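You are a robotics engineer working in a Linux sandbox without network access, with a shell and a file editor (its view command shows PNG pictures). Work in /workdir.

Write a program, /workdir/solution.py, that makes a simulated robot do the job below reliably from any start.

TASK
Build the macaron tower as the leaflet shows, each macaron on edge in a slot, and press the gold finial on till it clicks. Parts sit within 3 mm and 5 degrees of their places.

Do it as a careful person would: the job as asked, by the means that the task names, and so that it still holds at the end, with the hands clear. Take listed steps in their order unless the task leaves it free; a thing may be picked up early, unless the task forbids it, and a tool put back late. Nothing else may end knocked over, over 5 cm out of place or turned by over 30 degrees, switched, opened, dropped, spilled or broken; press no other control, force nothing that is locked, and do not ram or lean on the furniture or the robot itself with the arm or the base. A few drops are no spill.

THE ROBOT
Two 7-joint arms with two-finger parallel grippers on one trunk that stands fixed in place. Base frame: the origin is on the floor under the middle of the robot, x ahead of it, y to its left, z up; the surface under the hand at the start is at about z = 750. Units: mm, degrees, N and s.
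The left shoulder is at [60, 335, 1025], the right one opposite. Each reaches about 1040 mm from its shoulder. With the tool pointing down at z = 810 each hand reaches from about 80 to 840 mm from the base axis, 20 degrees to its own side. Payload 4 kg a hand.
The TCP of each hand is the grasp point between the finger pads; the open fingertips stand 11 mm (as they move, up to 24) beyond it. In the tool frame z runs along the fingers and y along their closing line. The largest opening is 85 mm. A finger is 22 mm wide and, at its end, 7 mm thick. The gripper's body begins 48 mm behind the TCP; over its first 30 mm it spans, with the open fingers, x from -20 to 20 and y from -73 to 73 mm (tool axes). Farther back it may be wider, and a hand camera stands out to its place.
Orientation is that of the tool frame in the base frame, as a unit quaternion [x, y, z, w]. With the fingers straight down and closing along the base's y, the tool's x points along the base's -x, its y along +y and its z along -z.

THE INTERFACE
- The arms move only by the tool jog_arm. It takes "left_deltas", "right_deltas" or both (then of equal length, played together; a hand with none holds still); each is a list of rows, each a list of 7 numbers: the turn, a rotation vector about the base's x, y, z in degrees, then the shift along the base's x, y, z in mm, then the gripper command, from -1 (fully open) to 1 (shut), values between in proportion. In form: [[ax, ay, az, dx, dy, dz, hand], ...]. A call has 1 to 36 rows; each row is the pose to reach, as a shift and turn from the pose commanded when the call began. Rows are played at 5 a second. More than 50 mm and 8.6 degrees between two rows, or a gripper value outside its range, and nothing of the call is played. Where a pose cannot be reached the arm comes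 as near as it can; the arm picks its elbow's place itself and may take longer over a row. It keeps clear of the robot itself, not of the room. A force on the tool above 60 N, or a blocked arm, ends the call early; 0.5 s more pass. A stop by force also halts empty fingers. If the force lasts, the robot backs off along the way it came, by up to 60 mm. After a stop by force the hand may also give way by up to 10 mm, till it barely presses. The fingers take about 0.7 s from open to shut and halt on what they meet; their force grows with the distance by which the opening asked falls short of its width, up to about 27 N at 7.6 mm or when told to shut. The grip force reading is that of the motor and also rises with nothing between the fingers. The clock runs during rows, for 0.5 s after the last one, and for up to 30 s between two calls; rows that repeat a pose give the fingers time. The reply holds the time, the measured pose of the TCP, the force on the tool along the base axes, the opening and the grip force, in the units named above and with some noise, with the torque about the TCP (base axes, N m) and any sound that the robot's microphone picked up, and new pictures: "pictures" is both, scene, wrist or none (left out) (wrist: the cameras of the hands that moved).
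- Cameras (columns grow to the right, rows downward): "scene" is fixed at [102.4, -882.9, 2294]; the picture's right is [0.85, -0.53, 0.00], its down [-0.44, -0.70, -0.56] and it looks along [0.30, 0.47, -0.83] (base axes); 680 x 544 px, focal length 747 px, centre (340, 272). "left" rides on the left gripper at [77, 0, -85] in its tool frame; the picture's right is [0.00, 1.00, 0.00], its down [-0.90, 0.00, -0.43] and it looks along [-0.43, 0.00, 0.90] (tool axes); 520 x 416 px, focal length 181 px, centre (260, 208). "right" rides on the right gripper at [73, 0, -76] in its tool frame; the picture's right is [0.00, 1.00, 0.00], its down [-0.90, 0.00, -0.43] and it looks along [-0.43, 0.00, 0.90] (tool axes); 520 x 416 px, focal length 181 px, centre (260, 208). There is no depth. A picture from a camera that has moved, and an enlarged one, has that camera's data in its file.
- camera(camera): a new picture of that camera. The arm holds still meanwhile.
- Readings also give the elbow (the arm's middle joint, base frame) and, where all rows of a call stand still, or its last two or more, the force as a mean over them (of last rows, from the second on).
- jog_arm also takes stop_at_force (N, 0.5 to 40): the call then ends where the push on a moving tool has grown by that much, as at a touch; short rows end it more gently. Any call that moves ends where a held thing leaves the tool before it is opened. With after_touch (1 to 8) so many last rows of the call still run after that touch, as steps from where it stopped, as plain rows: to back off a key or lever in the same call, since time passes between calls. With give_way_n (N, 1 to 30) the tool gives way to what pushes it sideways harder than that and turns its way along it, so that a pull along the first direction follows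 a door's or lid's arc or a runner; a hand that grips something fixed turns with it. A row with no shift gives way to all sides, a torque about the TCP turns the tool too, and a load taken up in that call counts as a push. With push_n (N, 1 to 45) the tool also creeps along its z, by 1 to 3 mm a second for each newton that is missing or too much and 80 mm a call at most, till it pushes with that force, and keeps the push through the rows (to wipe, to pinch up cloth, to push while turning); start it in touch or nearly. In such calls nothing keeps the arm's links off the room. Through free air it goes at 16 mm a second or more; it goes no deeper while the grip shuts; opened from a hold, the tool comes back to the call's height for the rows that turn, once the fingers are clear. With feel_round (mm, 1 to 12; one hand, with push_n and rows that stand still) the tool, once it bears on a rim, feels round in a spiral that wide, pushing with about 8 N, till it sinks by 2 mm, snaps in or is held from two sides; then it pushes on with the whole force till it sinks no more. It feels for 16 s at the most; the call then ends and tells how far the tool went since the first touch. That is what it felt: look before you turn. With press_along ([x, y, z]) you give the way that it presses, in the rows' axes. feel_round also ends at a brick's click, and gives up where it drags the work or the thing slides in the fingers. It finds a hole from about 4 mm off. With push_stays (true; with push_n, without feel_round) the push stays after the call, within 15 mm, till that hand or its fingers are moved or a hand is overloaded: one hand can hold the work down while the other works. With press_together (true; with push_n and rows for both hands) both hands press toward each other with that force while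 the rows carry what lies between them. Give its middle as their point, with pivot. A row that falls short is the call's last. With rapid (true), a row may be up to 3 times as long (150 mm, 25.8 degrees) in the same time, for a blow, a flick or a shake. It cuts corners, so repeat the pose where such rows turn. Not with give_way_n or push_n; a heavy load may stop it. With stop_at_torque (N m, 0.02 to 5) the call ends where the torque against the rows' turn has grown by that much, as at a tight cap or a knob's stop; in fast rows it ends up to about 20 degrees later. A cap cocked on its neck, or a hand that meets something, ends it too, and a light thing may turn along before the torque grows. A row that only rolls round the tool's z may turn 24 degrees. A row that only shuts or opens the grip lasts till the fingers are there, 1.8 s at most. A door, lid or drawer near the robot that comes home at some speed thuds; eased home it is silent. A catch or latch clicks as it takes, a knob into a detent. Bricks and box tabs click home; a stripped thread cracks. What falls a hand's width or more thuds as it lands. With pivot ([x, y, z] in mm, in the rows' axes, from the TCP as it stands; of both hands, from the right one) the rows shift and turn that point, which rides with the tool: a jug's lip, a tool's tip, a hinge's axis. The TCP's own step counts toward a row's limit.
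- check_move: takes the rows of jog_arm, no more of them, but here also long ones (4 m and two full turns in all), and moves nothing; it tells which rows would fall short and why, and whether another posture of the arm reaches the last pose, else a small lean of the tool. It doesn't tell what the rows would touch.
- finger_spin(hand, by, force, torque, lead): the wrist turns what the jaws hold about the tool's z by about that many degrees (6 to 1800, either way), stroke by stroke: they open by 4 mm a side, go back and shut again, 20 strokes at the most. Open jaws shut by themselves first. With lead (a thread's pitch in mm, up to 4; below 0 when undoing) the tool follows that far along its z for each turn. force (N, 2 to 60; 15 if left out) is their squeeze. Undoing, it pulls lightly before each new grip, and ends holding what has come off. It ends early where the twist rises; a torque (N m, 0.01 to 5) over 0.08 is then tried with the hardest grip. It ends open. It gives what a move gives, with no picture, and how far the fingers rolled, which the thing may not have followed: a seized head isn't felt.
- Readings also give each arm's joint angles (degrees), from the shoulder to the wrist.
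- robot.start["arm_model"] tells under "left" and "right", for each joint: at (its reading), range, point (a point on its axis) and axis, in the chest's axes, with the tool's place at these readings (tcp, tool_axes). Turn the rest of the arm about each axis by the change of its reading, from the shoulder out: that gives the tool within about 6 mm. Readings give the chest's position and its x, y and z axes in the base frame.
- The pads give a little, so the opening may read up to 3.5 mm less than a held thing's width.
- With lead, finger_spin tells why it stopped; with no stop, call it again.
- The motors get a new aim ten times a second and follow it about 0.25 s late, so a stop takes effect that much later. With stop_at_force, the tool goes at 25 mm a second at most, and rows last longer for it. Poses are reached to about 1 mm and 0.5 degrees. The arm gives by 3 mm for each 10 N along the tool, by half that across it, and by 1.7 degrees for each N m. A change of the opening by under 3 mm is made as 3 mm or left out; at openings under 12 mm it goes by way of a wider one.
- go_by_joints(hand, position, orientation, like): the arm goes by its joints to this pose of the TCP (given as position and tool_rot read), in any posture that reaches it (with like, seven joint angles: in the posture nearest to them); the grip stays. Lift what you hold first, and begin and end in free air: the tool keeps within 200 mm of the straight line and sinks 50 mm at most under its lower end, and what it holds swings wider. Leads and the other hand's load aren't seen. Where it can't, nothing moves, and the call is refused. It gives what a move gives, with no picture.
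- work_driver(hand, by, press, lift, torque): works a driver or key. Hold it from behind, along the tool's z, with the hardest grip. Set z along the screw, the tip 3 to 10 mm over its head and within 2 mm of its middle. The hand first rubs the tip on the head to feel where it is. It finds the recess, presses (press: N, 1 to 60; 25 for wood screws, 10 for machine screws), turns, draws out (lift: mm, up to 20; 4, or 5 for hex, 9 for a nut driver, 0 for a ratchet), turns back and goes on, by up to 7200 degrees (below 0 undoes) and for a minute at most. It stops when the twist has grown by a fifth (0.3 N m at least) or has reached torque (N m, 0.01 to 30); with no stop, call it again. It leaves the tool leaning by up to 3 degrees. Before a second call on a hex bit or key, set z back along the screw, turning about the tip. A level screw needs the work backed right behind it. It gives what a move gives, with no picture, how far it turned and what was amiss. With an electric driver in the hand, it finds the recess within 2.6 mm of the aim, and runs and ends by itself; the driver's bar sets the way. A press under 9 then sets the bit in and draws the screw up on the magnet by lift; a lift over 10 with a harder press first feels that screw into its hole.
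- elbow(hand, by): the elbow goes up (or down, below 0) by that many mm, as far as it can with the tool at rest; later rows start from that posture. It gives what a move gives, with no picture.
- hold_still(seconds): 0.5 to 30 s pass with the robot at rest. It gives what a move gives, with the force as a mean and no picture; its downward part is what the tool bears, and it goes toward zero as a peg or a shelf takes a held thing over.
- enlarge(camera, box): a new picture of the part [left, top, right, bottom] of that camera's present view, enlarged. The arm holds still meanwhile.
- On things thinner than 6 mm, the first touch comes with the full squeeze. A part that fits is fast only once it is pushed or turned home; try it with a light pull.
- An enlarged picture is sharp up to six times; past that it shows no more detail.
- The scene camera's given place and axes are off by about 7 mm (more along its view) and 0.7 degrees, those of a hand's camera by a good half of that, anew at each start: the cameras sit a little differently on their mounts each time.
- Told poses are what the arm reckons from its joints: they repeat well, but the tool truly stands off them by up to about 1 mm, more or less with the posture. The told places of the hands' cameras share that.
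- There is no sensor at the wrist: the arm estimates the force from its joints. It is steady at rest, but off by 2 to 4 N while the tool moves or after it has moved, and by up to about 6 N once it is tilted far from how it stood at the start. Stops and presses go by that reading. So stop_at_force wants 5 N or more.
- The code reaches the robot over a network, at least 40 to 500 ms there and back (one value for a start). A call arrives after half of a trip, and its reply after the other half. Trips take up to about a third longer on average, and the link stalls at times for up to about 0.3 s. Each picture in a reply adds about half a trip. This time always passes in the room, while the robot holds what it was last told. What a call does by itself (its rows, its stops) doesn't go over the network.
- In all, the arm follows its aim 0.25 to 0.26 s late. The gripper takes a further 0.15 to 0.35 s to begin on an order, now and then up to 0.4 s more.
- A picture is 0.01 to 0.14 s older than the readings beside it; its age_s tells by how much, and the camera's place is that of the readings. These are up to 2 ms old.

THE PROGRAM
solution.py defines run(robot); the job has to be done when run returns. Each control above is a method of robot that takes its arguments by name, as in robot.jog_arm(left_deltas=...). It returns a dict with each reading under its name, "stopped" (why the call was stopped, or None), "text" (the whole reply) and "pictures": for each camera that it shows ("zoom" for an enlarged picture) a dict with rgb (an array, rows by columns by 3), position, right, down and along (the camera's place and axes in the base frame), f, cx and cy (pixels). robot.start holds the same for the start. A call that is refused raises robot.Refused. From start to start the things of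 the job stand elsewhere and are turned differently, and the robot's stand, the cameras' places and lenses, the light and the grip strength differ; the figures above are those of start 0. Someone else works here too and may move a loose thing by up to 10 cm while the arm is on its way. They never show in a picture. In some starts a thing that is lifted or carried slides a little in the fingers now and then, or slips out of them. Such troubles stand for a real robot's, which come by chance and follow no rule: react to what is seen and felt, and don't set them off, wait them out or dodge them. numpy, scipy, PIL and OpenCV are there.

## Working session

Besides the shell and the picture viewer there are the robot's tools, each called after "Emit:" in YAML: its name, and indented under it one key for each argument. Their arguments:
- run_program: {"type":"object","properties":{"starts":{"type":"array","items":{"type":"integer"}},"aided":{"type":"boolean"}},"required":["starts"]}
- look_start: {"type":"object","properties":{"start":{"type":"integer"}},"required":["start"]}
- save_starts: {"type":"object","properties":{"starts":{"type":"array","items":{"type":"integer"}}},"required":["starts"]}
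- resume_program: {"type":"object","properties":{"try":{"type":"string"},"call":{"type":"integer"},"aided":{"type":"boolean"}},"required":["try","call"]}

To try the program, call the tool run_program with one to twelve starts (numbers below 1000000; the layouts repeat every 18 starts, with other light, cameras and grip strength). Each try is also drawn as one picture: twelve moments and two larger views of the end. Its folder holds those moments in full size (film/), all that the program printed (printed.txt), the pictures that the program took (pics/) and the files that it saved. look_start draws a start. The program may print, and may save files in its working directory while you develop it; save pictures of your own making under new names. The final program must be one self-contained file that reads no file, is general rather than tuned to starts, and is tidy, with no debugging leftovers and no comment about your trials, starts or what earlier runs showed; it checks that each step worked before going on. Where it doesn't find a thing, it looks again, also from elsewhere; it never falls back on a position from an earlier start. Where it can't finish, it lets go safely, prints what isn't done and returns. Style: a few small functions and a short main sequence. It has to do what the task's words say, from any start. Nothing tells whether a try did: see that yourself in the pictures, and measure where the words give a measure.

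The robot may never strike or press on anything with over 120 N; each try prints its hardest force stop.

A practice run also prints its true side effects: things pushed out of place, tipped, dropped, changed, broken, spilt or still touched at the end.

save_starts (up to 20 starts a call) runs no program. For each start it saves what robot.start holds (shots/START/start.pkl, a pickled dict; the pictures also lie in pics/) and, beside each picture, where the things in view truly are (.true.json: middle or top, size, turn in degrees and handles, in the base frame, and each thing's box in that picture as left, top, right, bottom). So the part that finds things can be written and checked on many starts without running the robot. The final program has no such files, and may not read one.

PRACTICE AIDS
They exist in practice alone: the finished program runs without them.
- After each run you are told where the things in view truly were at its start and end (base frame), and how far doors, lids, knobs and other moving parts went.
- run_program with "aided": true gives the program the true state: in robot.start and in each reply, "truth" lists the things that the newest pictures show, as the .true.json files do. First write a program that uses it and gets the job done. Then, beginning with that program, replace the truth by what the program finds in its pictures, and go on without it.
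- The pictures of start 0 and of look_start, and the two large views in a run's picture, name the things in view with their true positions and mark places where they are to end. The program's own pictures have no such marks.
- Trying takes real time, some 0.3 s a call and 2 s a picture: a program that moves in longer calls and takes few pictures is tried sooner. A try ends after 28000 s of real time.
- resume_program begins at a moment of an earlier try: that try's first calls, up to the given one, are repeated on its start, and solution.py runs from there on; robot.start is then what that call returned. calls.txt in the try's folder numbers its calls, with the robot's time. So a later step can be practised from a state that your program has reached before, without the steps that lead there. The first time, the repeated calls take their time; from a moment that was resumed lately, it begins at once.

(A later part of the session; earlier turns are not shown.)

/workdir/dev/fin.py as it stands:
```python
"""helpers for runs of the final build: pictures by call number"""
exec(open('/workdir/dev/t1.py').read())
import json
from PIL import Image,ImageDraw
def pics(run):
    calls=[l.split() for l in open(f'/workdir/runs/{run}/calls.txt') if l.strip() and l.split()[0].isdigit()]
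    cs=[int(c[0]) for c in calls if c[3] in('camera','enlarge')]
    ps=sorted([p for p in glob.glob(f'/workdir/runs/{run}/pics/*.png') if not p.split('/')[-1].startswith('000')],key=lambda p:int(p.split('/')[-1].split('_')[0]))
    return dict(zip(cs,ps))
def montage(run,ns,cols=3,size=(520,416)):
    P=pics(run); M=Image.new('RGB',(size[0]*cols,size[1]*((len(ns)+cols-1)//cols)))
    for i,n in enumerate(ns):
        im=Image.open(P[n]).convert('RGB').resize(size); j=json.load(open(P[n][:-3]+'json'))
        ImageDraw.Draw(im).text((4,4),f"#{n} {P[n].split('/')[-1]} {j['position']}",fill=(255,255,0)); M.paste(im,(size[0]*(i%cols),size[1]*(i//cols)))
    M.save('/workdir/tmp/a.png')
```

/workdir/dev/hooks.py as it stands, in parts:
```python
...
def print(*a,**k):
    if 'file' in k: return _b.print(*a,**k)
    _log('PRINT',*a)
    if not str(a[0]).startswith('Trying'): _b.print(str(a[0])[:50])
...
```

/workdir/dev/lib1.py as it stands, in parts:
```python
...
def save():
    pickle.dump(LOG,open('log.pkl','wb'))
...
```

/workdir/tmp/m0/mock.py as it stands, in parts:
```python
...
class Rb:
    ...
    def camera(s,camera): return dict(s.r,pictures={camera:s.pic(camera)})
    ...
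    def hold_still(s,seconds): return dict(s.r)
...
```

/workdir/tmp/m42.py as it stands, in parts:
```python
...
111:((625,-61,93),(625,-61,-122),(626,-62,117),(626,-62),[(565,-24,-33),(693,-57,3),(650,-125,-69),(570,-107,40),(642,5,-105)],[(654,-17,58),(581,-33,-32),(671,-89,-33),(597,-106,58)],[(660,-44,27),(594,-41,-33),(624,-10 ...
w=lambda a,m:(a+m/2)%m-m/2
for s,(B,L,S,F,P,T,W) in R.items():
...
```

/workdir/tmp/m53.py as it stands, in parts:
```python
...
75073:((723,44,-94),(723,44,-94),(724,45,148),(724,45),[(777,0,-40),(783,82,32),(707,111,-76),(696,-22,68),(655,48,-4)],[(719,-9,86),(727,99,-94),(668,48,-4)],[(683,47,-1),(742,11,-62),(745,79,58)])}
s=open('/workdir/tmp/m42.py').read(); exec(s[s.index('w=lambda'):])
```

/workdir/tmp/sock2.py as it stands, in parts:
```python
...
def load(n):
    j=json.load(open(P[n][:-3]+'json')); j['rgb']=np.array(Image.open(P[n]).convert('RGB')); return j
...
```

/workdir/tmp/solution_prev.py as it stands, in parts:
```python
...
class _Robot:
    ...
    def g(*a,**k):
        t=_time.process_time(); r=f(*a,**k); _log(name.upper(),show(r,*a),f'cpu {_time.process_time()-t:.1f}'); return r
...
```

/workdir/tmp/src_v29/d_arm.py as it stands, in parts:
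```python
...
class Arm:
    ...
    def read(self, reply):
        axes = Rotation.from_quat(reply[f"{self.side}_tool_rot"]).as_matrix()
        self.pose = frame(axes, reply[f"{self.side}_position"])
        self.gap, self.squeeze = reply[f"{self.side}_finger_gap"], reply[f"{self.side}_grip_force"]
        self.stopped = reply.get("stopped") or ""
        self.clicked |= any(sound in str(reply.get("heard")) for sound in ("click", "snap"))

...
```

View /workdir/tmp/ends.png

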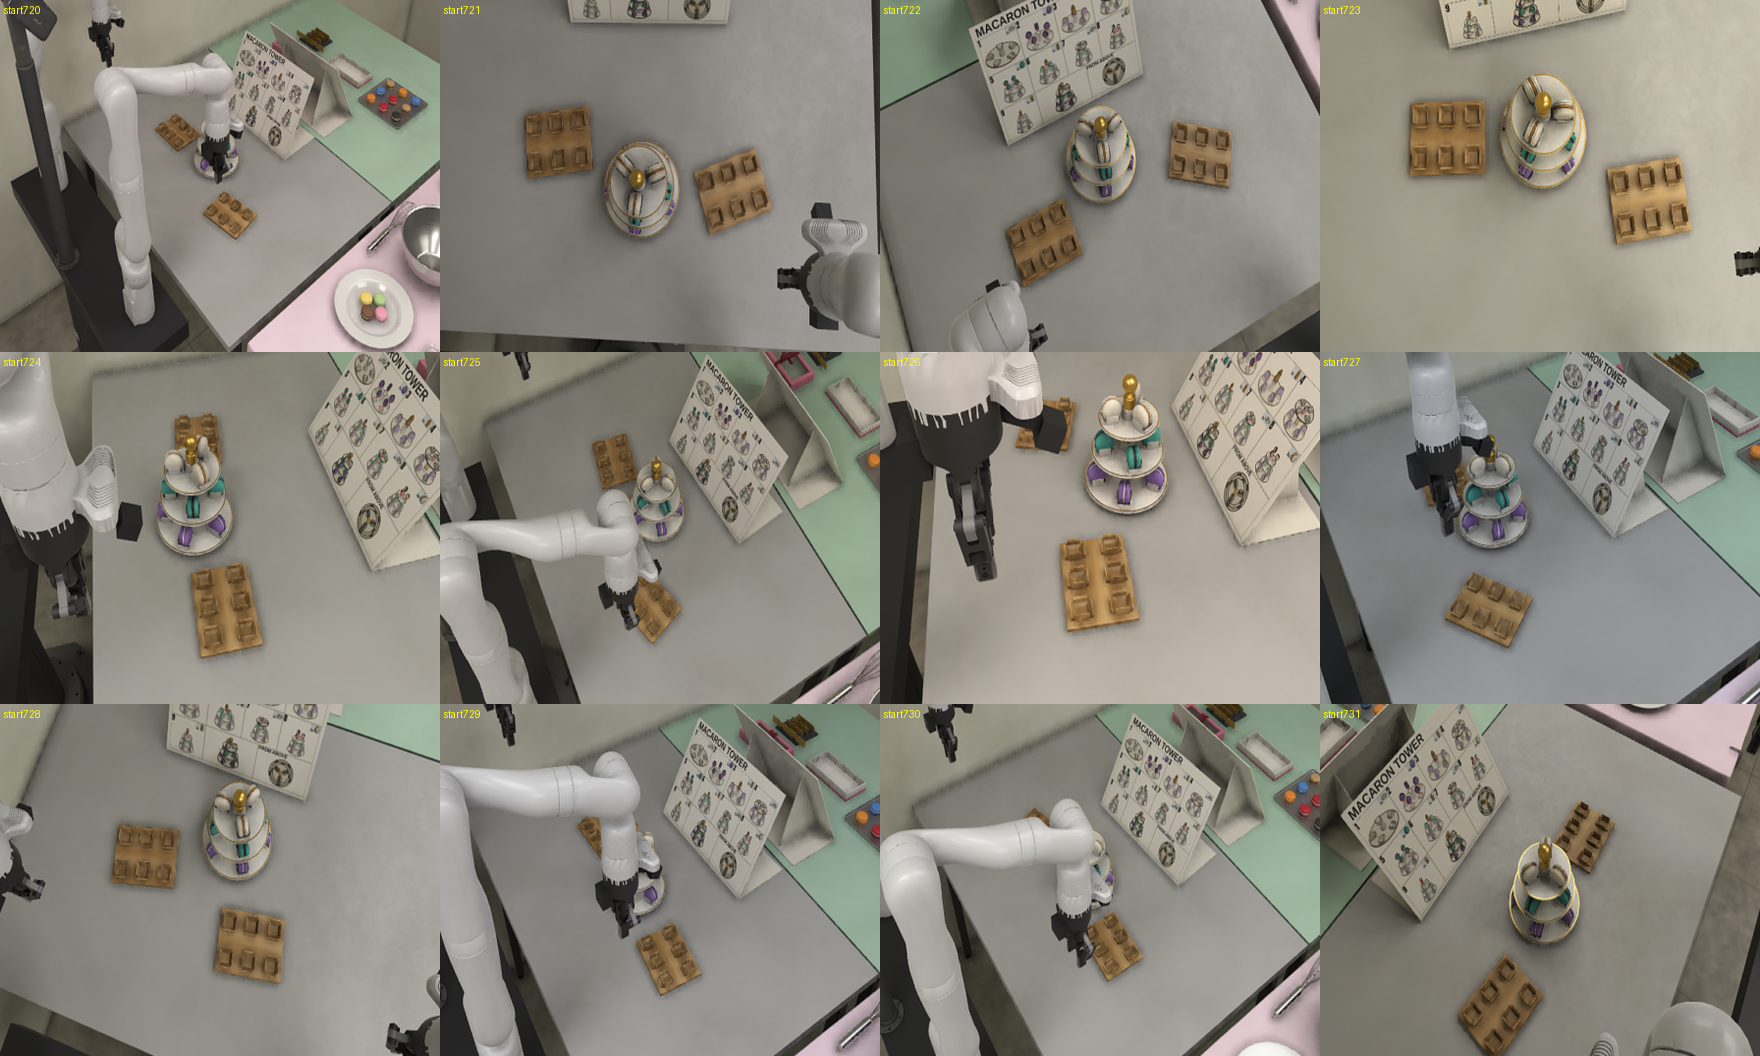

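View /workdir/tmp/full.png

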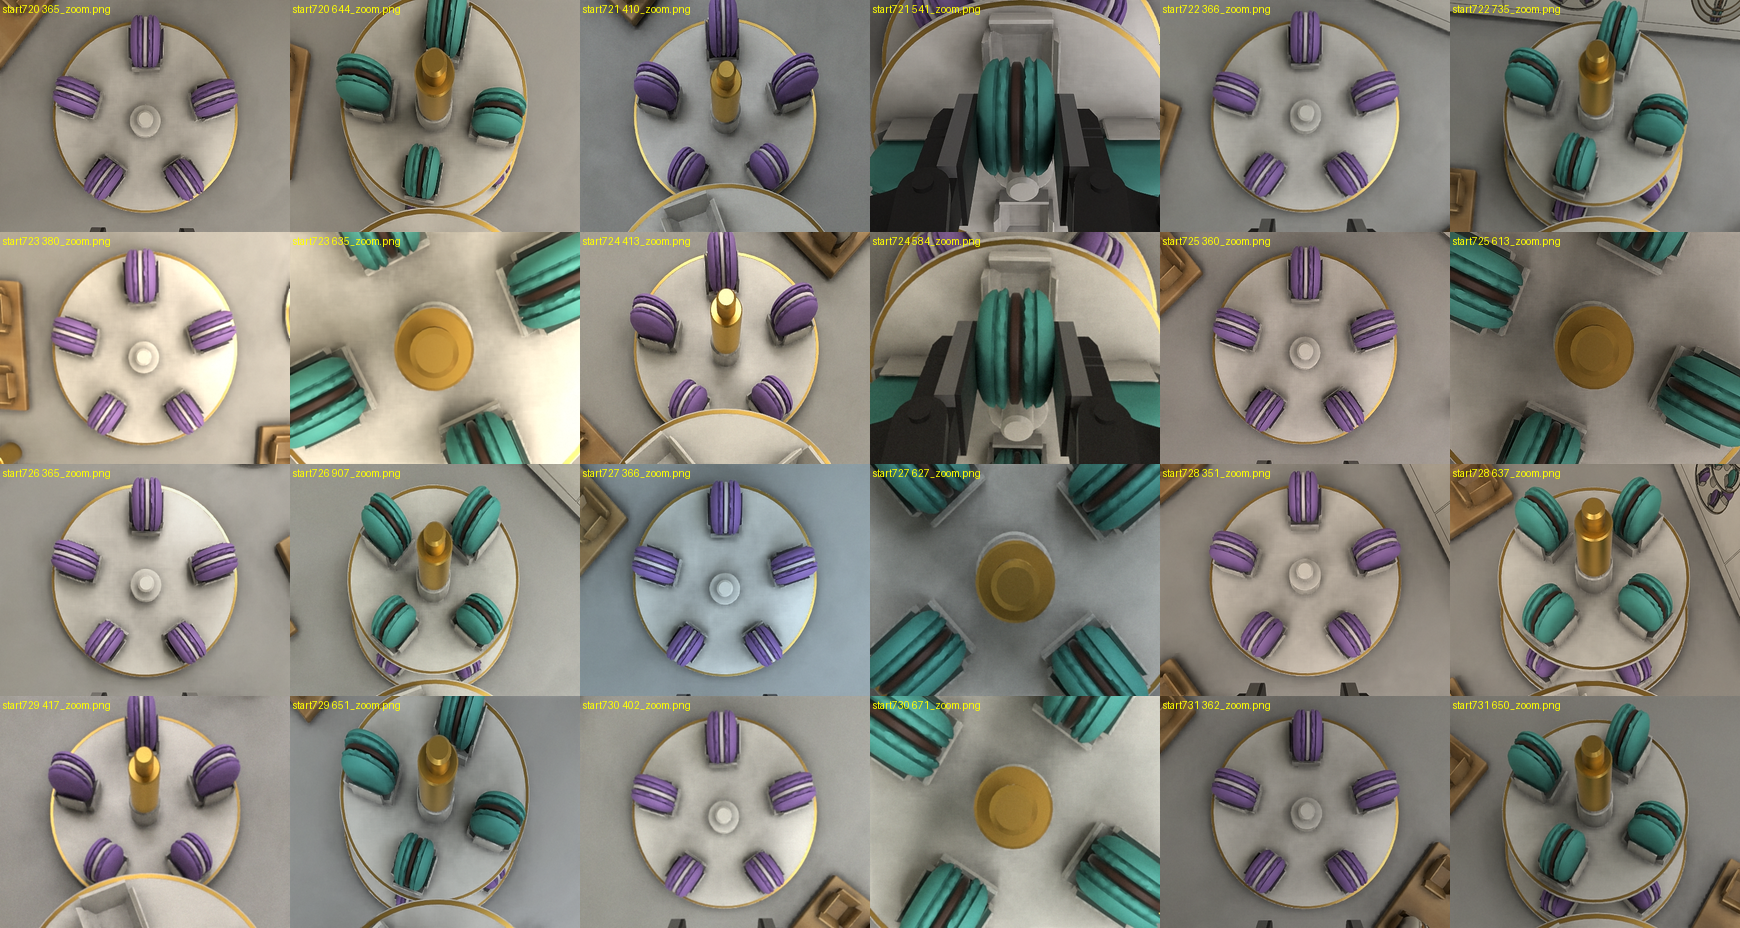

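```bash
cd /workdir && cat > tmp/m56.py <<'E'
import numpy as np
R={720:((640,-13,-80),(640,-14,-80),(641,-14,-81),(641,-14),[(701,-44,-26),(570,-25,10)],[(588,-23,10),(631,41,-80)],[(655,25,69),(668,-46,-51),(603,-20,9)]),
721:((510,-61,-98),(510,-62,-8),(510,-61,142),(510,-61),[(478,-125,64),(497,8,-81),(560,-108,-44),(439,-52,-8)],[(501,-116,82),(455,-53,-8),(563,-70,-8)],[(469,-55,-7),(526,-99,-68),(535,-28,52)]),
722:((690,49,-176),(691,48,-13),(692,49,136),(692,49),[(623,65,-15),(653,-9,58),(686,118,-86)],[(679,-6,77),(639,60,-13),(703,102,77)],[(719,79,46),(702,12,-74),(652,60,-14)]),
723:((625,-61,93),(625,-61,-124),(626,-60,117),(626,-60),[(567,-23,-34),(642,5,-105),(570,-105,38)],[(595,-104,55),(581,-31,-34),(654,-17,56)],[(660,-42,27),(593,-39,-33),(623,-100,88)]),
724:((574,-3,-100),(574,-4,-100),(574,-3,20),(574,-3),[(504,10,-10),(542,-65,62),(622,-53,-46)],[(628,-14,-10),(520,6,-11),(565,-56,81)],[(600,29,50),(588,-42,-69),(534,3,-10)]),
725:((649,0,-86),(650,0,94),(650,1,36),(650,1),[(580,-5,4),(631,-68,75),(707,-36,-32)],[(654,-52,94),(597,-4,4)],[(666,36,66),(675,-33,-54),(612,-2,6)]),
726:((654,44,-91),(654,44,88),(655,44,-90),(655,44),[(584,45,-1),(632,-21,71),(709,2,-36)],[(651,-12,88),(707,41,-2),(602,46,-2)],[(674,78,59),(674,11,-60),(616,44,0)]),
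727:((612,-49,-89),(612,-50,-89),(613,-49,-90),(613,-49),[(668,-88,-35),(542,-50,2),(591,-116,73)],[(668,-48,1),(559,-51,2),(614,-103,91)],[(633,-15,59),(632,-83,-60),(575,-49,0)]),
728:((701,37,82),(701,36,-61),(701,37,179),(701,37),[(651,85,-44),(640,5,28),(712,-32,-80),(732,101,63)],[(748,62,29),(675,82,-61),(653,9,29)],[(702,78,-91),(735,16,-31),(667,19,29)]),
729:((595,-15,88),(595,-15,-147),(595,-16,64),(595,-16),[(540,28,-39),(614,-83,105),(536,-54,34)],[(551,-45,33)],[(562,-37,34),(591,26,-86),(631,-33,-26)]),
731:((696,36,-92),(696,36,-90),(697,36,28),(697,36),[(627,39,-2),(753,74,34),(677,103,-74)],[(697,91,-91),(644,35,0)],[(656,38,-2),(716,1,-63),(718,68,58)])}
s=open('/workdir/tmp/m42.py').read(); exec(s[s.index('w=lambda'):])
E
python3 tmp/m56.py
python3 - <<'E'
import glob,json
from PIL import Image,ImageDraw
M=Image.new('RGB',(290*6,232*2))
for r,(run,n0) in enumerate((('056_start721',541),('056_start724',584))):
    ps=[p for p in sorted(glob.glob(f'/workdir/runs/{run}/pics/*_zoom.png'),key=lambda p:int(p.split('/')[-1].split('_')[0])) if int(p.split('/')[-1].split('_')[0])>n0][:6]
    for c,p in enumerate(ps):
        im=Image.open(p).convert('RGB').resize((290,232)); ImageDraw.Draw(im).text((3,3),run+' '+p.split('/')[-1],fill=(255,255,0)); M.paste(im,(290*c,232*r))
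M.save('/workdir/tmp/a.png')
E
cat > solution.py <<'E'
def run(robot):
    print({k: v for k, v in robot.start.items() if k in ("t", "stopped", "heard", "left_position", "left_tool_rot")})
    for i in range(14):
        r = robot.camera(camera="left" if i % 2 == 0 else "scene")
        print(i, r.get("t"), r.get("heard"))
    r = robot.hold_still(seconds=5)
    print(r.get("t"), r.get("heard"))
E
```

```text
720 macaron vs own slot 2.0  vs base 3.3  turn 1 | tiers off axis [np.float64(1.0), np.float64(1.4)] turn 0.0 -1.0
721 macaron vs own slot 2.1  vs base 2.1  turn 1 | tiers off axis [np.float64(1.0), np.float64(0.0)] turn 0.0 0.0
722 macaron vs own slot 1.8  vs base 3.3  turn 1 | tiers off axis [np.float64(1.4), np.float64(2.0)] turn 1.0 0.0
723 macaron vs own slot 2.0  vs base 2.4  turn 2 | tiers off axis [np.float64(0.0), np.float64(1.4)] turn -1.0 0.0
724 macaron vs own slot 1.4  vs base 1.8  turn 1 | tiers off axis [np.float64(1.0), np.float64(0.0)] turn 0.0 0.0
725 macaron vs own slot 2.2  vs base 3.6  turn 2 | tiers off axis [np.float64(1.0), np.float64(1.4)] turn 0.0 2.0
726 macaron vs own slot 2.3  vs base 2.9  turn 1 | tiers off axis [np.float64(0.0), np.float64(1.0)] turn -1.0 1.0
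727 macaron vs own slot 2.3  vs base 3.1  turn 2 | tiers off axis [np.float64(1.0), np.float64(1.0)] turn 0.0 -1.0
728 macaron vs own slot 1.7  vs base 2.8  turn 1 | tiers off axis [np.float64(1.0), np.float64(0.0)] turn 1.0 1.0
729 macaron vs own slot 2.4  vs base 1.6  turn 1 | tiers off axis [np.float64(0.0), np.float64(1.0)] turn -1.0 0.0
731 macaron vs own slot 2.2  vs base 3.5  turn 2 | tiers off axis [np.float64(0.0), np.float64(1.0)] turn 2.0 0.0
```

View /workdir/tmp/a.png

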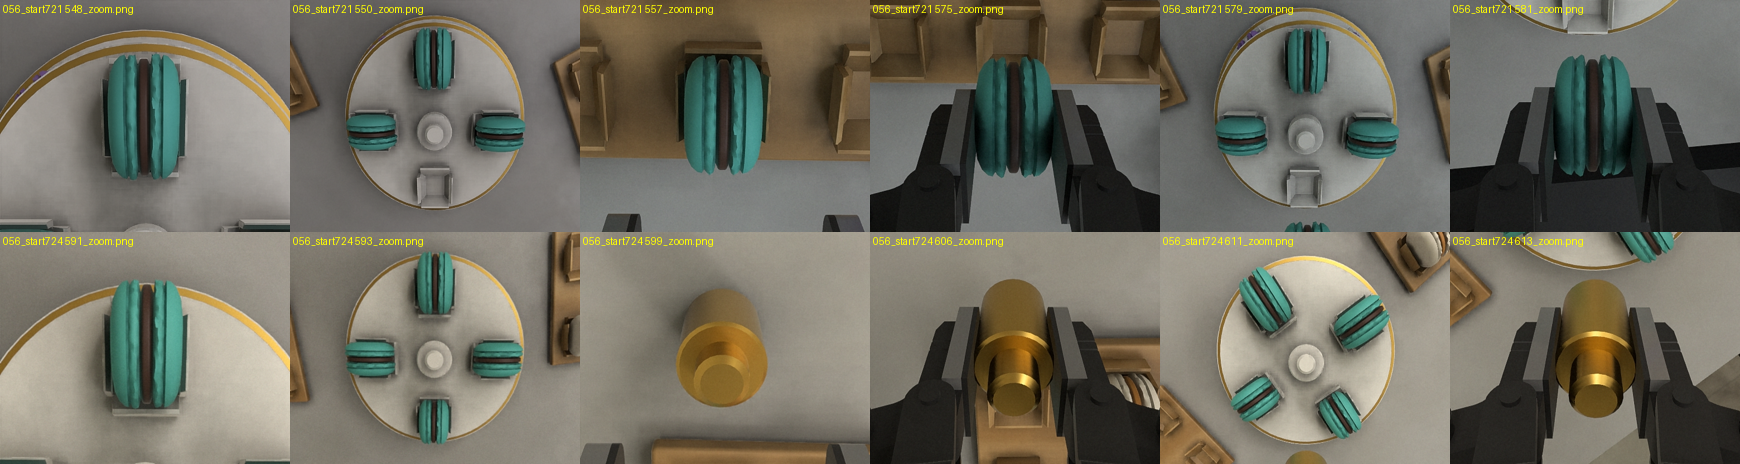

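Emit:
resume_program:
  try: "056_start730"
  call: 864

```text
start 730: the program ran to its end; ended at 1157 s after 15 calls; force stops 0; side effects: tw finial on the floor; picture: runs/057_start730/film.png
truly, at the start (base frame, mm): tower base middle [722.0, 45.0, 773.0], turned -94.0 degrees; tower column middle [639.0, 414.0, 776.0], turned 11.0 degrees; large tier middle [834.0, 386.0, 768.0], turned -86.0 degrees; tower column middle [592.0, -365.0, 776.0], turned -100.0 degrees; small tier middle [850.0, -330.0, 768.0], turned -143.0 degrees; purple macaron middle [554.0, 308.0, 780.0], turned 15.0 degrees; purple macaron middle [554.0, -213.0, 780.0], turned -3.0 degrees; purple macaron middle [655.0, 215.0, 780.0], turned 15.0 degrees; purple macaron middle [630.0, -159.0, 780.0], turned -3.0 degrees; purple macaron middle [584.0, 196.0, 780.0], turned 15.0 degrees; teal macaron middle [628.0, -217.0, 780.0], turned -3.0 degrees; teal macaron middle [569.0, 252.0, 780.0], turned 15.0 degrees; teal macaron middle [625.0, 327.0, 780.0], turned 15.0 degrees; teal macaron middle [551.0, -271.0, 780.0], turned -3.0 degrees; white macaron middle [556.0, -155.0, 780.0], turned -3.0 degrees; white macaron middle [640.0, 271.0, 780.0], turned 15.0 degrees
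truly, at the end (base frame, mm): tower base middle [643.0, 2.0, 773.0], turned -92.0 degrees; large tier middle [644.0, 2.0, 842.0], turned 177.0 degrees; small tier middle [644.0, 3.0, 906.0], turned -93.0 degrees; purple macaron middle [572.0, 4.0, 784.0], turned -2.0 degrees; purple macaron middle [619.0, -62.0, 784.0], turned 70.0 degrees; purple macaron middle [697.0, -40.0, 784.0], turned -38.0 degrees; teal macaron middle [641.0, -53.0, 848.0], turned 87.0 degrees; white macaron middle [661.0, -32.0, 912.0], turned -62.0 degrees; macaron rack middle [591.0, -214.0, 763.0], turned -93.0 degrees
{'stopped': 'stopped in row 5 (left hand): the held thing left the tool; the commanded pose is now the measured one', 't': 1144.8, 'left_position': [451.9, -179.2, 920.7], 'left_tool_rot': [0.964, 0.251, 0.083, 0.035], 'heard': 'thud'}
0 None None
1 None None
2 None None
3 None None
4 None None
5 None None
6 None None
7 None None
8 None None
9 None None
10 None None
11 None None
12 None None
13 None None
1156.4 None
```

```bash
cd /workdir && cp tmp/final_v29.py solution.py && cat > tmp/bias.py <<'E'
import numpy as np,re
R={}
for f in ('m53','m56'):
    s=open(f'/workdir/tmp/{f}.py').read(); g={}; exec(s[:s.index("s=open")],g); R.update(g['R'])
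w=lambda a,m:(a+m/2)%m-m/2
rows=[];T=[]
for s,(B,L,S,F,P,Te,W) in R.items():
    front=min((B[2]-90+72*k for k in range(5)),key=lambda t:np.cos(np.radians(t)))
    T.append([L[0]-B[0],L[1]-B[1],S[0]-B[0],S[1]-B[1],w(L[2]-90-front,90),w(S[2]-90-front,120)])
    for lv,(pl,ms,n,r) in enumerate(((B,P,5,70),(L,Te,4,54),(S,W,3,40))):
        for x,y,t in ms:
            y0=pl[2]-90;k=round(w(np.degrees(np.arctan2(y-pl[1],x-pl[0]))-y0,360)/(360/n)); an=np.radians(y0+k*360/n)
            d=np.array([x-pl[0]-r*np.cos(an),y-pl[1]-r*np.sin(an)])
            y0=front;k=round(w(np.degrees(np.arctan2(y-pl[1],x-pl[0]))-y0,360)/(360/n)); a2=np.radians(y0+k*360/n)
            e=np.hypot(x-B[0]-r*np.cos(a2),y-B[1]-r*np.sin(a2))
            rows.append((s,lv,w(np.degrees(an),360),d@[np.cos(an),np.sin(an)],d@[-np.sin(an),np.cos(an)],d[0],d[1],e))
A=np.array(rows);T=np.array(T)
np.set_printoptions(precision=2,suppress=True,linewidth=150)
print('tiers mean',T.mean(0),'sd',T.std(0))
for lv in range(3):
    a=A[A[:,1]==lv]; print('level',lv,len(a),'radial,tang,x,y mean',a[:,3:7].mean(0),'sd',a[:,3:7].std(0),'vs base>3:',(a[:,7]>3).sum(),'max',a[:,7].max().round(1))
for lo in range(-180,180,45):
    a=A[(A[:,2]>=lo)&(A[:,2]<lo+45)]
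    if len(a): print(lo,len(a),'rad,tang mean',a[:,3:5].mean(0),'sd',a[:,3:5].std(0))
print(np.histogram(A[:,4],np.arange(-3,3.1,.5))[0]); print('tries with >3 vs base',len(set(A[A[:,7]>3,0])),'of',len(R))
E
python3 tmp/bias.py; python3 - <<'E'
import glob
from PIL import Image,ImageDraw
ps=sorted(glob.glob('/workdir/runs/057_start730/pics/*.png'),key=lambda p:int(p.split('/')[-1].split('_')[0]))
print(len(ps),[p.split('/')[-1] for p in ps][-16:])
ps=ps[-14:][:10]
M=Image.new('RGB',(360*5,288*2))
for i,p in enumerate(ps):
    im=Image.open(p).convert('RGB').resize((360,288),Image.LANCZOS); ImageDraw.Draw(im).text((3,3),p.split('/')[-1],fill=(255,255,0)); M.paste(im,(360*(i//2),288*(i%2)))
M.save('/workdir/tmp/a.png')
E
```

```text
tiers mean [ 0.43 -0.31  0.89  0.14  0.17  0.66] sd [0.55 0.52 0.75 0.59 0.81 1.04]
level 0 119 radial,tang,x,y mean [-0.36  0.05 -0.1  -0.11] sd [1.02 0.7  0.93 0.88] vs base>3: 0 max 2.2
level 1 94 radial,tang,x,y mean [-0.1  -0.15  0.05 -0.01] sd [1.2  0.65 0.93 1.02] vs base>3: 2 max 3.5
level 2 105 radial,tang,x,y mean [-0.13 -0.05  0.1   0.05] sd [1.3  0.69 1.05 1.04] vs base>3: 15 max 3.8
-180 48 rad,tang mean [-0.64 -0.07] sd [1.02 0.58]
-135 42 rad,tang mean [ 0.08 -0.16] sd [1.16 0.71]
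-90 45 rad,tang mean [-0.1  -0.06] sd [1.31 0.72]
-45 30 rad,tang mean [-0.53 -0.23] sd [0.92 0.6 ]
0 21 rad,tang mean [-0.32  0.15] sd [1.37 0.71]
45 50 rad,tang mean [-0.05 -0.03] sd [1.21 0.74]
90 21 rad,tang mean [-0.24  0.11] sd [1.11 0.78]
135 61 rad,tang mean [-0.06  0.03] sd [1.12 0.62]
[ 0  1  3 27 50 90 73 52 21  1  0  0]
tries with >3 vs base 15 of 35
14 ['919_left.png', '920_scene.png', '921_left.png', '922_scene.png', '923_left.png', '924_scene.png', '925_left.png', '926_scene.png', '927_left.png', '928_scene.png', '929_left.png', '930_scene.png', '931_left.png', '932_scene.png']
```

View /workdir/tmp/a.png

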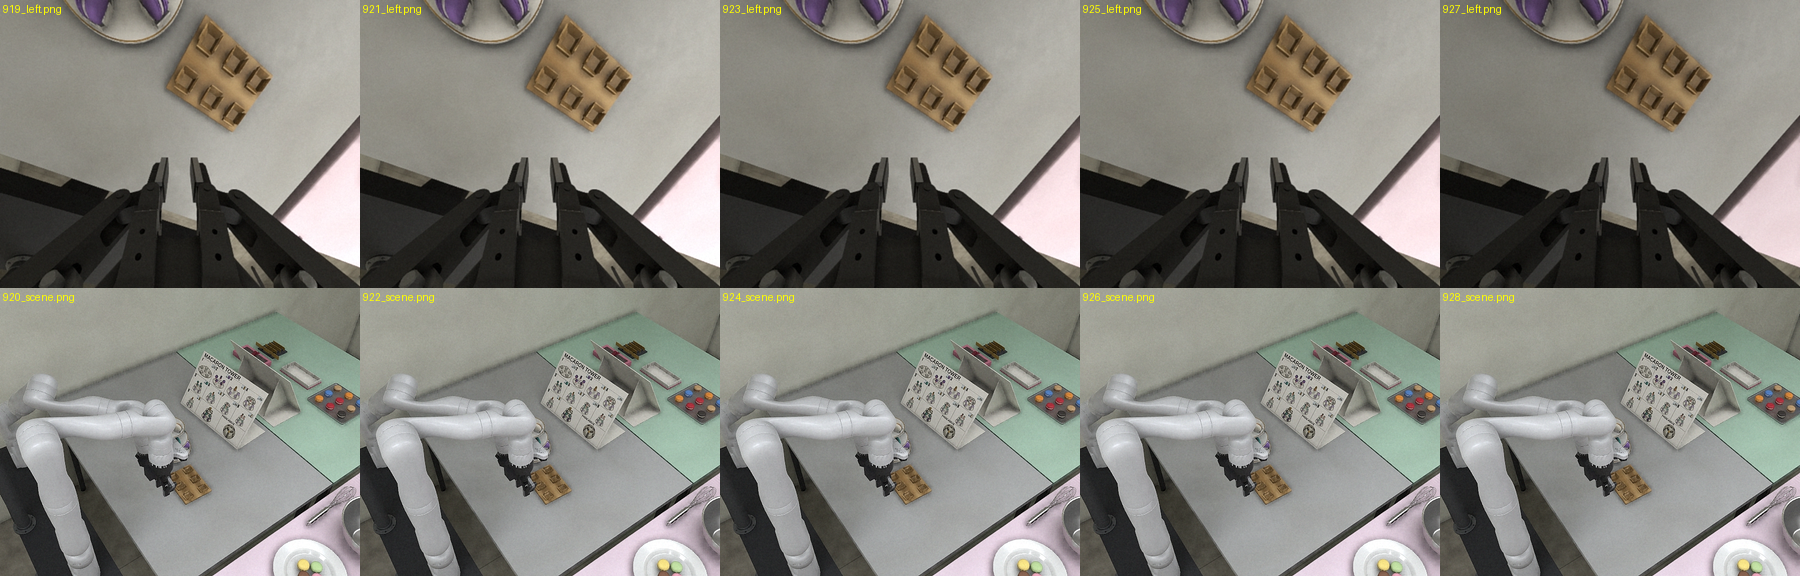

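```bash
cd /workdir && ls dev tmp/*.py | tr '\n' ' '; echo; cat dev/build.sh; ls shots | head -3; f=$(ls shots/0/pics/*scene*.true.json shots/0/*.true.json 2>/dev/null | head -1); echo $f; python3 -c "
import json,sys
j=json.load(open('$f')); print(json.dumps(j)[:900])"; ls runs/055_start9; cat dev/hook*.py 2>/dev/null | head -60
```

```text
tmp/bias.py tmp/chk.py tmp/e.py tmp/edge.py tmp/fill.py tmp/final_v25.py tmp/final_v26.py tmp/final_v27.py tmp/final_v28.py tmp/final_v29.py tmp/fs.py tmp/g2.py tmp/g3.py tmp/g4.py tmp/g5.py tmp/m42.py tmp/m53.py tmp/m56.py tmp/mc.py tmp/p1.py tmp/p2.py tmp/q.py tmp/s9.py tmp/seed.py tmp/skew.py tmp/slips.py tmp/sock.py tmp/sock2.py tmp/solution_prev.py tmp/sw.py tmp/swing.py tmp/t.py tmp/t10064.py tmp/t6023.py tmp/v.py tmp/weak.py tmp/why.py  dev: acc.py ba0.py build.sh col0.py cover.py dbg.py dr.sh drop.py ed.py ends.py exp_go.py exp_go2.py fin.py full.py geo1.py geo2.py gold.py gr.py grips.py gshow.py h.py hooks.py inhand.py lg lib0.py lib1.py low.py mock.py mockall.sh plan_all.py plan_test.py q.py rp.py sheet.py slides.py sq.py sum.py survey_only.py t1.py t2.py t3.py tumb.py wall.py x1.py yaw.py 
#!/bin/bash
cd /workdir; cat src/[a-z]_*.py > solution.py
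if [ "$1" != final ]; then cat dev/hooks.py $@ >> solution.py; fi
python3 -c "import ast;ast.parse(open('solution.py').read())" && wc -l solution.py
0
1
10
shots/0/pics/000_scene.true.json
{"time_s": 0.0, "things": [{"name": "tower base", "centre": [640.0, -13.0, 773.0], "size": [194.0, 194.0, 47.0], "yaw": -80.0, "tilt": 0, "foot_top_z": [750.0, 797.0], "box": [306, 255, 381, 304]}, {"name": "tower column", "centre": [435.0, 233.0, 776.0], "size": [26.0, 26.0, 53.0], "yaw": -134.0, "tilt": 0, "foot_top_z": [750.0, 803.0], "box": [216, 233, 228, 252]}, {"name": "large tier", "centre": [768.0, 252.0, 768.0], "size": [162.0, 162.0, 37.0], "yaw": -90.0, "tilt": 0, "foot_top_z": [750.0, 787.0], "box": [300, 166, 361, 213]}, {"name": "tower column", "centre": [521.0, -397.0, 776.0], "size": [26.0, 26.0, 53.0], "yaw": -154.0, "tilt": 0, "foot_top_z": [750.0, 803.0], "box": [383, 416, 396, 434]}, {"name": "small tier", "centre": [753.0, -338.0, 768.0], "size": [132.0, 132.0, 37.0], "yaw": -76.0, "tilt": 0, "foot_top_z": [750.0, 787.0], "box": [429, 332, 487, 384]}, {"name": "purp
calls.txt
film
film.png
fits.pkl
log.txt
pics
printed.txt
solution.py


# ======== practice hooks ========
import sys as _sys, time as _time, pickle as _pickle, traceback as _tb, os as _os
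np.set_printoptions(suppress=True,precision=1,linewidth=220)
_S={'n':0,'t':0,'truth':[],'robot':None,'fits':[],'pic':None}
def _log(*a):
    with open('log.txt','a') as f: print(f"{_S['t']:.0f}s #{_S['n']}",*a,file=f)
def _true(kind,p):
    T=[t for t in _S['truth'] if kind.name in t['name']]
    return min(T,key=lambda t:np.linalg.norm(np.array(t['centre'])-p)) if T else None
def _mid(kind,pose):
    z={'base':9.4,'large tier':14.4,'small tier':14.4,'column':26.5,'finial':29}.get(kind.name,0); return apply(pose,z*Z)
def _cmp(kind,pose):
    p=_mid(kind,pose); t=_true(kind,p); ax=pose[:3,2]
    s=f"{kind.name} {p} tilt {np.degrees(np.arccos(min(1,ax[2]))):.1f} az {np.degrees(np.arctan2(ax[1],ax[0])):.0f}"+(f" yaw {np.degrees(np.arctan2(pose[1,0],pose[0,0])):.1f}" if kind.slots else '')
    if t:
        s+=f" | err {p-t['centre']} tyaw {t['yaw']} ttilt {t['tilt']}"
        if kind.slots: m=360/len(kind.slots); s+=f" dyaw {(np.degrees(np.arctan2(pose[1,0],pose[0,0]))-t['yaw']+90+m/2)%m-m/2:.1f}"
    return s
class _Robot:
    def __init__(s,r): s._r=r; s.start=r.start; s.Refused=r.Refused
    def __getattr__(s,name):
        def call(**k):
            _S['n']+=1
            try: r=getattr(s._r,name)(**k)
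            except s.Refused as e: _log('REFUSED',name,e,{a:np.round(b) for a,b in k.items() if a in('position','like')}); raise
            _S['t']=r.get('t',_S['t'])
            if name in('camera','enlarge'):
                if name=='camera': _S['truth']=list(r.get('truth',[]))
                else: _S['truth']=_S['truth']+list(r.get('truth',[]))
            else:
                side=k.get('hand') or ('left' if 'left_deltas' in k else 'right')
                if name=='hold_still': return r
                extra={a:v for a,v in r.items() if not a.startswith(('left','right','chest')) and a not in('t','text','truth','pictures','stopped')}
                _log('   ',name[:3],side[0],np.array(r[side+'_position']),'F',r[side+'_wrist_force'],'gap',r[side+'_finger_gap'],r[side+'_grip_force'],'q',np.round(r[side+'_joint angles']).astype(int),'elb',int(r[side+'_elbow'][1]),k.get('stop_at_force',''),r['stopped'] or '',extra or '',[l for l in r['text'].split('\n') if any(w in l for w in('click','thud','sound','crack'))] or '')
            return r
        return call
_view=Arm.view
def _view2(self,picture,masked=True):
    v=_view(self,picture,masked); v.src=dict(picture={k:x for k,x in picture.items() if k!='rgb'},eye=self.eye,grey=self.grey,tool=self.pose,gap=self.gap,side=self.side,n=_S['n'],held=self.held and (self.held.kind.name,self.held.pose),masked=masked); return v
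Arm.view=_view2
_look=Arm.look
def _look2(self):
    v=_look(self); _S['fits'].append(dict(who='wide',caller=_sys._getframe(1).f_code.co_name,truth=list(_S['truth']),**v.src)); return v
Arm.look=_look2
_fit=fit
def fit(view,kind,pose,spreads,axes=np.eye(4)):
    out=_fit(view,kind,pose,spreads,axes); who=_sys._getframe(1).f_code.co_name
    if who not in('best_fit','<listcomp>'):
        d=offset(inverse(axes)@pose@shift(kind.grip*Z),inverse(axes)@out[0]@shift(kind.grip*Z))
        _log('FIT',who,f'{out[1]:.2f}',len(match(view,kind,out[0],2)[0]),'d',d,_cmp(kind,out[0]))
        _S['fits'].append(dict(who=who,kind=kind.name,guess=pose,pose=out[0],share=out[1],spreads=spreads,axes=axes,true=_true(kind,_mid(kind,out[0])),**view.src))
    return out
_best_fit=best_fit
def best_fit(view,guesses,spreads):
    part,share=_best_fit(view,guesses,spreads); _log('SEAT' if _sys._getframe(1).f_code.co_name=='check_seat' else 'SEE',f'{share:.2f}',len(match(view,part.kind,part.pose,2)[0]),_cmp(part.kind,part.pose))
    _S['fits'].append(dict(who='see',kind=part.kind.name,guess=guesses[0].pose,pose=part.pose,share=share,spreads=spreads,axes=np.eye(4),true=_true(part.kind,_mid(part.kind,part.pose)),**view.src)); return part,share
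def _wrap(name,show):
    f=globals()[name]
```

View /workdir/start0/pics/000_scene.png

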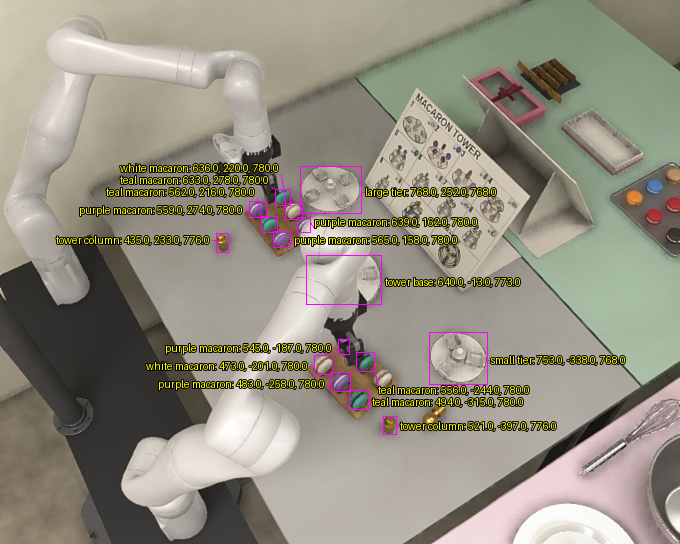

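```bash
cd /workdir && ls -d runs/*/fits.pkl | sed 's/runs.//;s/_start.*//' | sort | uniq -c | tr '\n' ' '; cat > tmp/drift.py <<'E'
import pickle,glob,numpy as np
np.set_printoptions(precision=2,suppress=True,linewidth=160)
from collections import defaultdict
S=defaultdict(list)
for f in sorted(glob.glob('/workdir/runs/*/fits.pkl')):
    try: F=pickle.load(open(f,'rb'))
    except Exception as e: continue
    base=None; st={}; rec={}
    for e in F:
        if e['who']!='wide': continue
        T=e['truth']
        for t in T:
            n=t['name']; c=np.array(t['centre'])
            if n=='tower base': base=c
        if base is None: continue
        near=lambda t,z:np.linalg.norm(np.array(t['centre'])[:2]-base[:2])<6 and abs(t['centre'][2]-z)<3
        w=sum(1 for t in T if t['name']=='white macaron' and abs(t['centre'][2]-912)<3)
        te=sum(1 for t in T if t['name']=='teal macaron' and abs(t['centre'][2]-848)<3)
        for t in T:
            d=np.array(t['centre'])[:2]-base[:2]
            if t['name']=='tower column' and np.linalg.norm(d)<6:
                k='col1' if t['centre'][2]<840 else 'col2'
                if abs(t['centre'][2]-(811 if k=='col1' else 875))<4: rec.setdefault(k+' first',d); rec[k+' last']=d
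            if t['name']=='large tier' and near(t,842): rec.setdefault('large first',d); rec['large last']=d; rec['large te%d'%te]=rec.get('large te%d'%te,d)
            if t['name']=='small tier' and near(t,906): rec.setdefault('small first',d); rec['small last']=d; rec['small w%d'%w]=rec.get('small w%d'%w,d)
    if 'small w3' in rec:
        for k,v in rec.items(): S[k].append(v)
for k in sorted(S): a=np.array(S[k]); print(f'{k:14s}',len(a),a.mean(0),a.std(0))
E
python3 tmp/drift.py; cat tmp/sock2.py | head -20
```

```text
      1 009       1 010       8 011       4 012       1 013       1 014       6 015       8 025       8 026       8 030       9 031       8 032       8 033       8 034      12 035      12 037      12 038      12 039       3 040       8 041       1 044       1 046       4 049       4 051       3 054       3 055 col1 first     32 [0.06 0.25] [0.56 0.56]
col1 last      32 [ 0.25 -0.03] [0.43 0.47]
col2 first     32 [ 0.44 -0.09] [0.7  0.84]
col2 last      32 [ 0.62 -0.06] [0.54 0.7 ]
large first    32 [ 0.16 -0.06] [0.62 0.7 ]
large last     32 [ 0.25 -0.06] [0.56 0.75]
large te0      32 [ 0.16 -0.06] [0.62 0.7 ]
large te1      32 [ 0.16 -0.06] [0.62 0.7 ]
large te2      32 [ 0.16 -0.09] [0.62 0.72]
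large te3      32 [ 0.12 -0.09] [0.6  0.72]
large te4      32 [ 0.12 -0.03] [0.6  0.68]
small first    32 [ 0.94 -0.03] [0.61 0.73]
small last     32 [0.91 0.  ] [0.58 0.66]
small w0       32 [ 0.94 -0.03] [0.61 0.73]
small w1       32 [ 0.91 -0.03] [0.58 0.68]
small w2       32 [ 0.91 -0.03] [0.58 0.68]
small w3       32 [ 0.88 -0.03] [0.54 0.68]
exec(open('/workdir/dev/fin.py').read())
P=pics('053_start552')
def load(n):
    j=json.load(open(P[n][:-3]+'json')); j['rgb']=np.array(Image.open(P[n]).convert('RGB')); return j
ims=[]
for n,g,h in (783,771,28),(787,771,0),(840,828,28),(844,828,0):
    grey=np.median(load(g)['rgb'][50:200,300:400].reshape(-1,3),0).astype(np.float32)
    pic=load(n); v=View(pic,np.eye(4),grey,[]); pose=shift([663,-9,891.8+20+h])
    # mask the fingers by their darkness left and right of the ball
    dark=np.uint8(cv2.erode(np.uint8((pic['rgb'].max(2)<135)&(np.ptp(pic['rgb'].astype(int),axis=2)<22)),np.ones((7,7))))
    dark[:150]=0; v.maps['clear']=np.float32(1-cv2.dilate(dark,np.ones((17,17))))
    r=[fit(v,FINIAL,shift([x,y,z])@pose,(3,3,3,1,1,1)) for x in(-4,0,4) for y in(-4,0,4) for z in(-4,0,4)]
    p,s=max(r,key=lambda q:q[1]); print(n,round(s,2),np.round(np.median([q[1] for q in r]),2)); ims.append(draw(v,FINIAL,p,pic['rgb'],f'{n} {s:.2f}'))
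savegrid(ims,4,scale=.7)
```

```bash
cd /workdir && cat >> tmp/bias.py <<'E'
for lv in range(3): print(lv,np.histogram(A[A[:,1]==lv,3],np.arange(-3,3.1,.5))[0])
E
python3 tmp/bias.py | tail -3
cat > tmp/roll.py <<'E'
import pickle,glob,numpy as np
np.set_printoptions(precision=2,suppress=True,linewidth=160)
rows=[];err=[]
w=lambda a,m:(a+m/2)%m-m/2
for f in sorted(glob.glob('/workdir/runs/*/fits.pkl')):
    if int(f.split('/')[-2][:3])<30: continue
    try: F=pickle.load(open(f,'rb'))
    except Exception as e: continue
    pl={}; seen={}
    for e in F:
        if e['who']=='check_tower' and e.get('true') and e['share']>.42:
            d=e['pose'][:2,3]-np.array(e['true']['centre'][:2]); 
            if np.linalg.norm(d)<4: err.append((['base','large tier','small tier'].index(e['kind']),e['side']=='left',*d,*(e['picture']['position'][:2]-e['pose'][:2,3]), e['pose'][2,3]-e['true']['centre'][2]))
        if e['who']!='wide': continue
        for t in e['truth']:
            if t['name'] in('tower base','large tier','small tier'): pl[t['name']]=t
        for t in e['truth']:
            for lv,(nm,p,z,n,r) in enumerate((('purple','tower base',784,5,70),('teal','large tier',848,4,54),('white','small tier',912,3,40))):
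                if t['name'].startswith(nm) and abs(t['centre'][2]-z)<1.5 and p in pl and not e['held']:
                    c=np.array(t['centre'][:2])-pl[p]['centre'][:2]
                    if abs(np.linalg.norm(c)-r)>4: continue
                    k=round(w(np.degrees(np.arctan2(c[1],c[0]))-pl[p]['yaw']+90,360)/(360/n))%n
                    seen.setdefault((lv,k),[]).append(np.linalg.norm(c)-r)
    for (lv,k),v in seen.items():
        if len(v)>3: rows.append((lv,v[0],v[-1]))
A=np.array(rows)
for lv in range(3):
    a=A[A[:,0]==lv]; print(lv,len(a),'first',a[:,1].mean().round(2),a[:,1].std().round(2),'last',a[:,2].mean().round(2),a[:,2].std().round(2),'corr',np.corrcoef(a[:,1],a[:,2])[0,1].round(2),np.histogram(a[:,1],np.arange(-3,3.1,.5))[0])
E=np.array(err)
for lv in range(3):
  for s in (0,1):
    a=E[(E[:,0]==lv)&(E[:,1]==s)]; print('plate',lv,'left' if s else 'right',len(a),'told-true',a[:,2:4].mean(0),a[:,2:4].std(0),'z',a[:,6].mean().round(2))
E
python3 tmp/roll.py
```

```text
0 [ 0  0 18 21 22 10 21  8 12  7  0  0]
1 [ 0  0 12 13 20  4  9 10 17  5  4  0]
2 [ 0  3 19 17 11 11  4  4 23 10  3  0]
0 576 first -0.37 1.09 last -0.36 1.1 corr 0.98 [  0  13  71 119 100  51  68  55  66  26   7   0]
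1 433 first -0.13 1.18 last -0.15 1.18 corr 0.88 [  0   3  56  44 101  22  50  35  84  22  16   0]
2 223 first -0.1 1.24 last -0.13 1.25 corr 0.9 [ 0  1 30 38 41 12 16 14 46 18  6  0]
plate 0 right 523 told-true [0.02 0.01] [0.88 0.79] z -8.87
plate 0 left 823 told-true [-0.1   0.15] [0.75 0.97] z -8.94
plate 1 right 585 told-true [0.18 0.01] [0.9  0.74] z -14.54
plate 1 left 475 told-true [-0.02 -0.04] [0.69 0.95] z -14.64
plate 2 right 445 told-true [0.17 0.12] [0.83 0.72] z -14.43
plate 2 left 283 told-true [0.01 0.02] [0.66 0.91] z -14.45
```

```bash
cd /workdir && cat > tmp/place.py <<'E'
import pickle,glob,numpy as np
np.set_printoptions(precision=2,suppress=True,linewidth=180)
from collections import defaultdict
S=defaultdict(list)
mid={'large tier':14.4,'small tier':14.4,'column':26.5}
for f in sorted(glob.glob('/workdir/runs/*/fits.pkl')):
    if int(f.split('/')[-2][:3])<25: continue
    try: F=pickle.load(open(f,'rb'))
    except Exception as e: continue
    top=None; last=None
    for e in F:
        if e['who']=='check_tower' and e.get('true') and e['share']>.42: top=e
        if e['who']=='check_grip' and e['kind'] in mid and e.get('true') and top is not None and np.linalg.norm(e['pose'][:2,3]-top['pose'][:2,3])<6: last=(e,top)
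        if e['who']=='see' and last and e['kind']==last[0]['kind'] and e['held'] is None and e.get('true') and e['share']>.5:
            g,t=last; last=None
            tc=np.array(t['true']['centre'][:2]); m=lambda p:(p@[0,0,mid[g['kind']],1])[:2]
            tool=g['tool']; h=tool[:2,0]/np.linalg.norm(tool[:2,0]); lean=np.degrees(np.arccos(-tool[2,2]))
            hover=np.array(g['true']['centre'][:2])-tc; end=np.array(e['true']['centre'][:2])-tc
            if np.linalg.norm(end)>4: continue
            S[g['kind'],t['kind']].append([*(t['pose'][:2,3]-tc),*(m(g['pose'])-g['true']['centre'][:2]),*(m(g['guess'])-g['true']['centre'][:2]),*hover,*end,*h,lean,*tool[:2,2],g['true']['tilt']])
print('cols: plate told-true(2) | inhand found-true(2) | guess-true(2) | hover(2) | end(2) | heading(2) lean | toolz xy | tilt')
for k,v in S.items():
    a=np.array(v); print(k,len(a)); print('  mean',a.mean(0)); print('  sd  ',a.std(0))
    X=np.c_[np.ones(len(a)),a[:,10],a[:,13],a[:,6]]
    print('  end x ~ 1,heading x,toolz x,hover x',np.linalg.lstsq(X,a[:,8],rcond=None)[0])
    X=np.c_[np.ones(len(a)),a[:,11],a[:,14],a[:,7]]
    print('  end y ~',np.linalg.lstsq(X,a[:,9],rcond=None)[0])
E
python3 tmp/place.py
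```

```text
cols: plate told-true(2) | inhand found-true(2) | guess-true(2) | hover(2) | end(2) | heading(2) lean | toolz xy | tilt
('small tier', 'large tier') 79
  mean [ 0.6   0.32  0.04 -0.12  0.12 -0.01  0.42  0.08  0.62  0.2   0.73  0.54 16.34  0.2   0.15  0.73]
  sd   [0.9  0.68 0.75 0.78 0.75 0.74 0.7  0.76 0.51 0.6  0.25 0.34 7.12 0.12 0.12 0.71]
  end x ~ 1,heading x,toolz x,hover x [0.3  0.21 0.08 0.37]
  end y ~ [-0.08  0.51 -0.09  0.28]
('column', 'base') 74
  mean [-0.05  0.38 -0.39  0.28  0.04  0.16 -0.05  0.14  0.03  0.12  0.66  0.07  8.4   0.03 -0.04  0.24]
  sd   [0.84 0.79 0.85 0.77 0.74 0.85 0.87 0.98 0.49 0.49 0.37 0.65 6.84 0.07 0.16 0.73]
  end x ~ 1,heading x,toolz x,hover x [-0.09  0.17  0.45  0.23]
  end y ~ [ 0.08 -0.   -0.1   0.28]
('large tier', 'base') 75
  mean [-0.07  0.08 -0.13 -0.11 -0.14 -0.08  0.    0.05  0.29 -0.11  0.61 -0.56 17.13  0.16 -0.18  0.88]
  sd   [0.77 1.07 0.78 0.84 0.79 0.89 0.75 0.75 0.63 0.66 0.44 0.34 5.53 0.13 0.14 0.54]
  end x ~ 1,heading x,toolz x,hover x [ 0.34 -0.08  0.    0.35]
  end y ~ [ 0.06  1.31 -3.07  0.29]
('column', 'large tier') 74
  mean [ 0.15  0.06 -0.16  0.06  0.01 -0.04  0.28 -0.15  0.22 -0.01  0.38 -0.34 15.32  0.04  0.11  0.35]
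  sd   [ 0.88  0.79  0.82  0.85  0.82  0.88  0.95  1.05  0.66  0.6   0.47  0.72 10.9   0.08  0.28  0.83]
  end x ~ 1,heading x,toolz x,hover x [ 0.09 -0.03  0.33  0.45]
  end y ~ [-0.01 -0.07  0.19  0.34]
```

```bash
cd /workdir && cmp solution.py tmp/final_v29.py && cmp solution.py runs/056_start720/solution.py && echo same
```

```text
same
```

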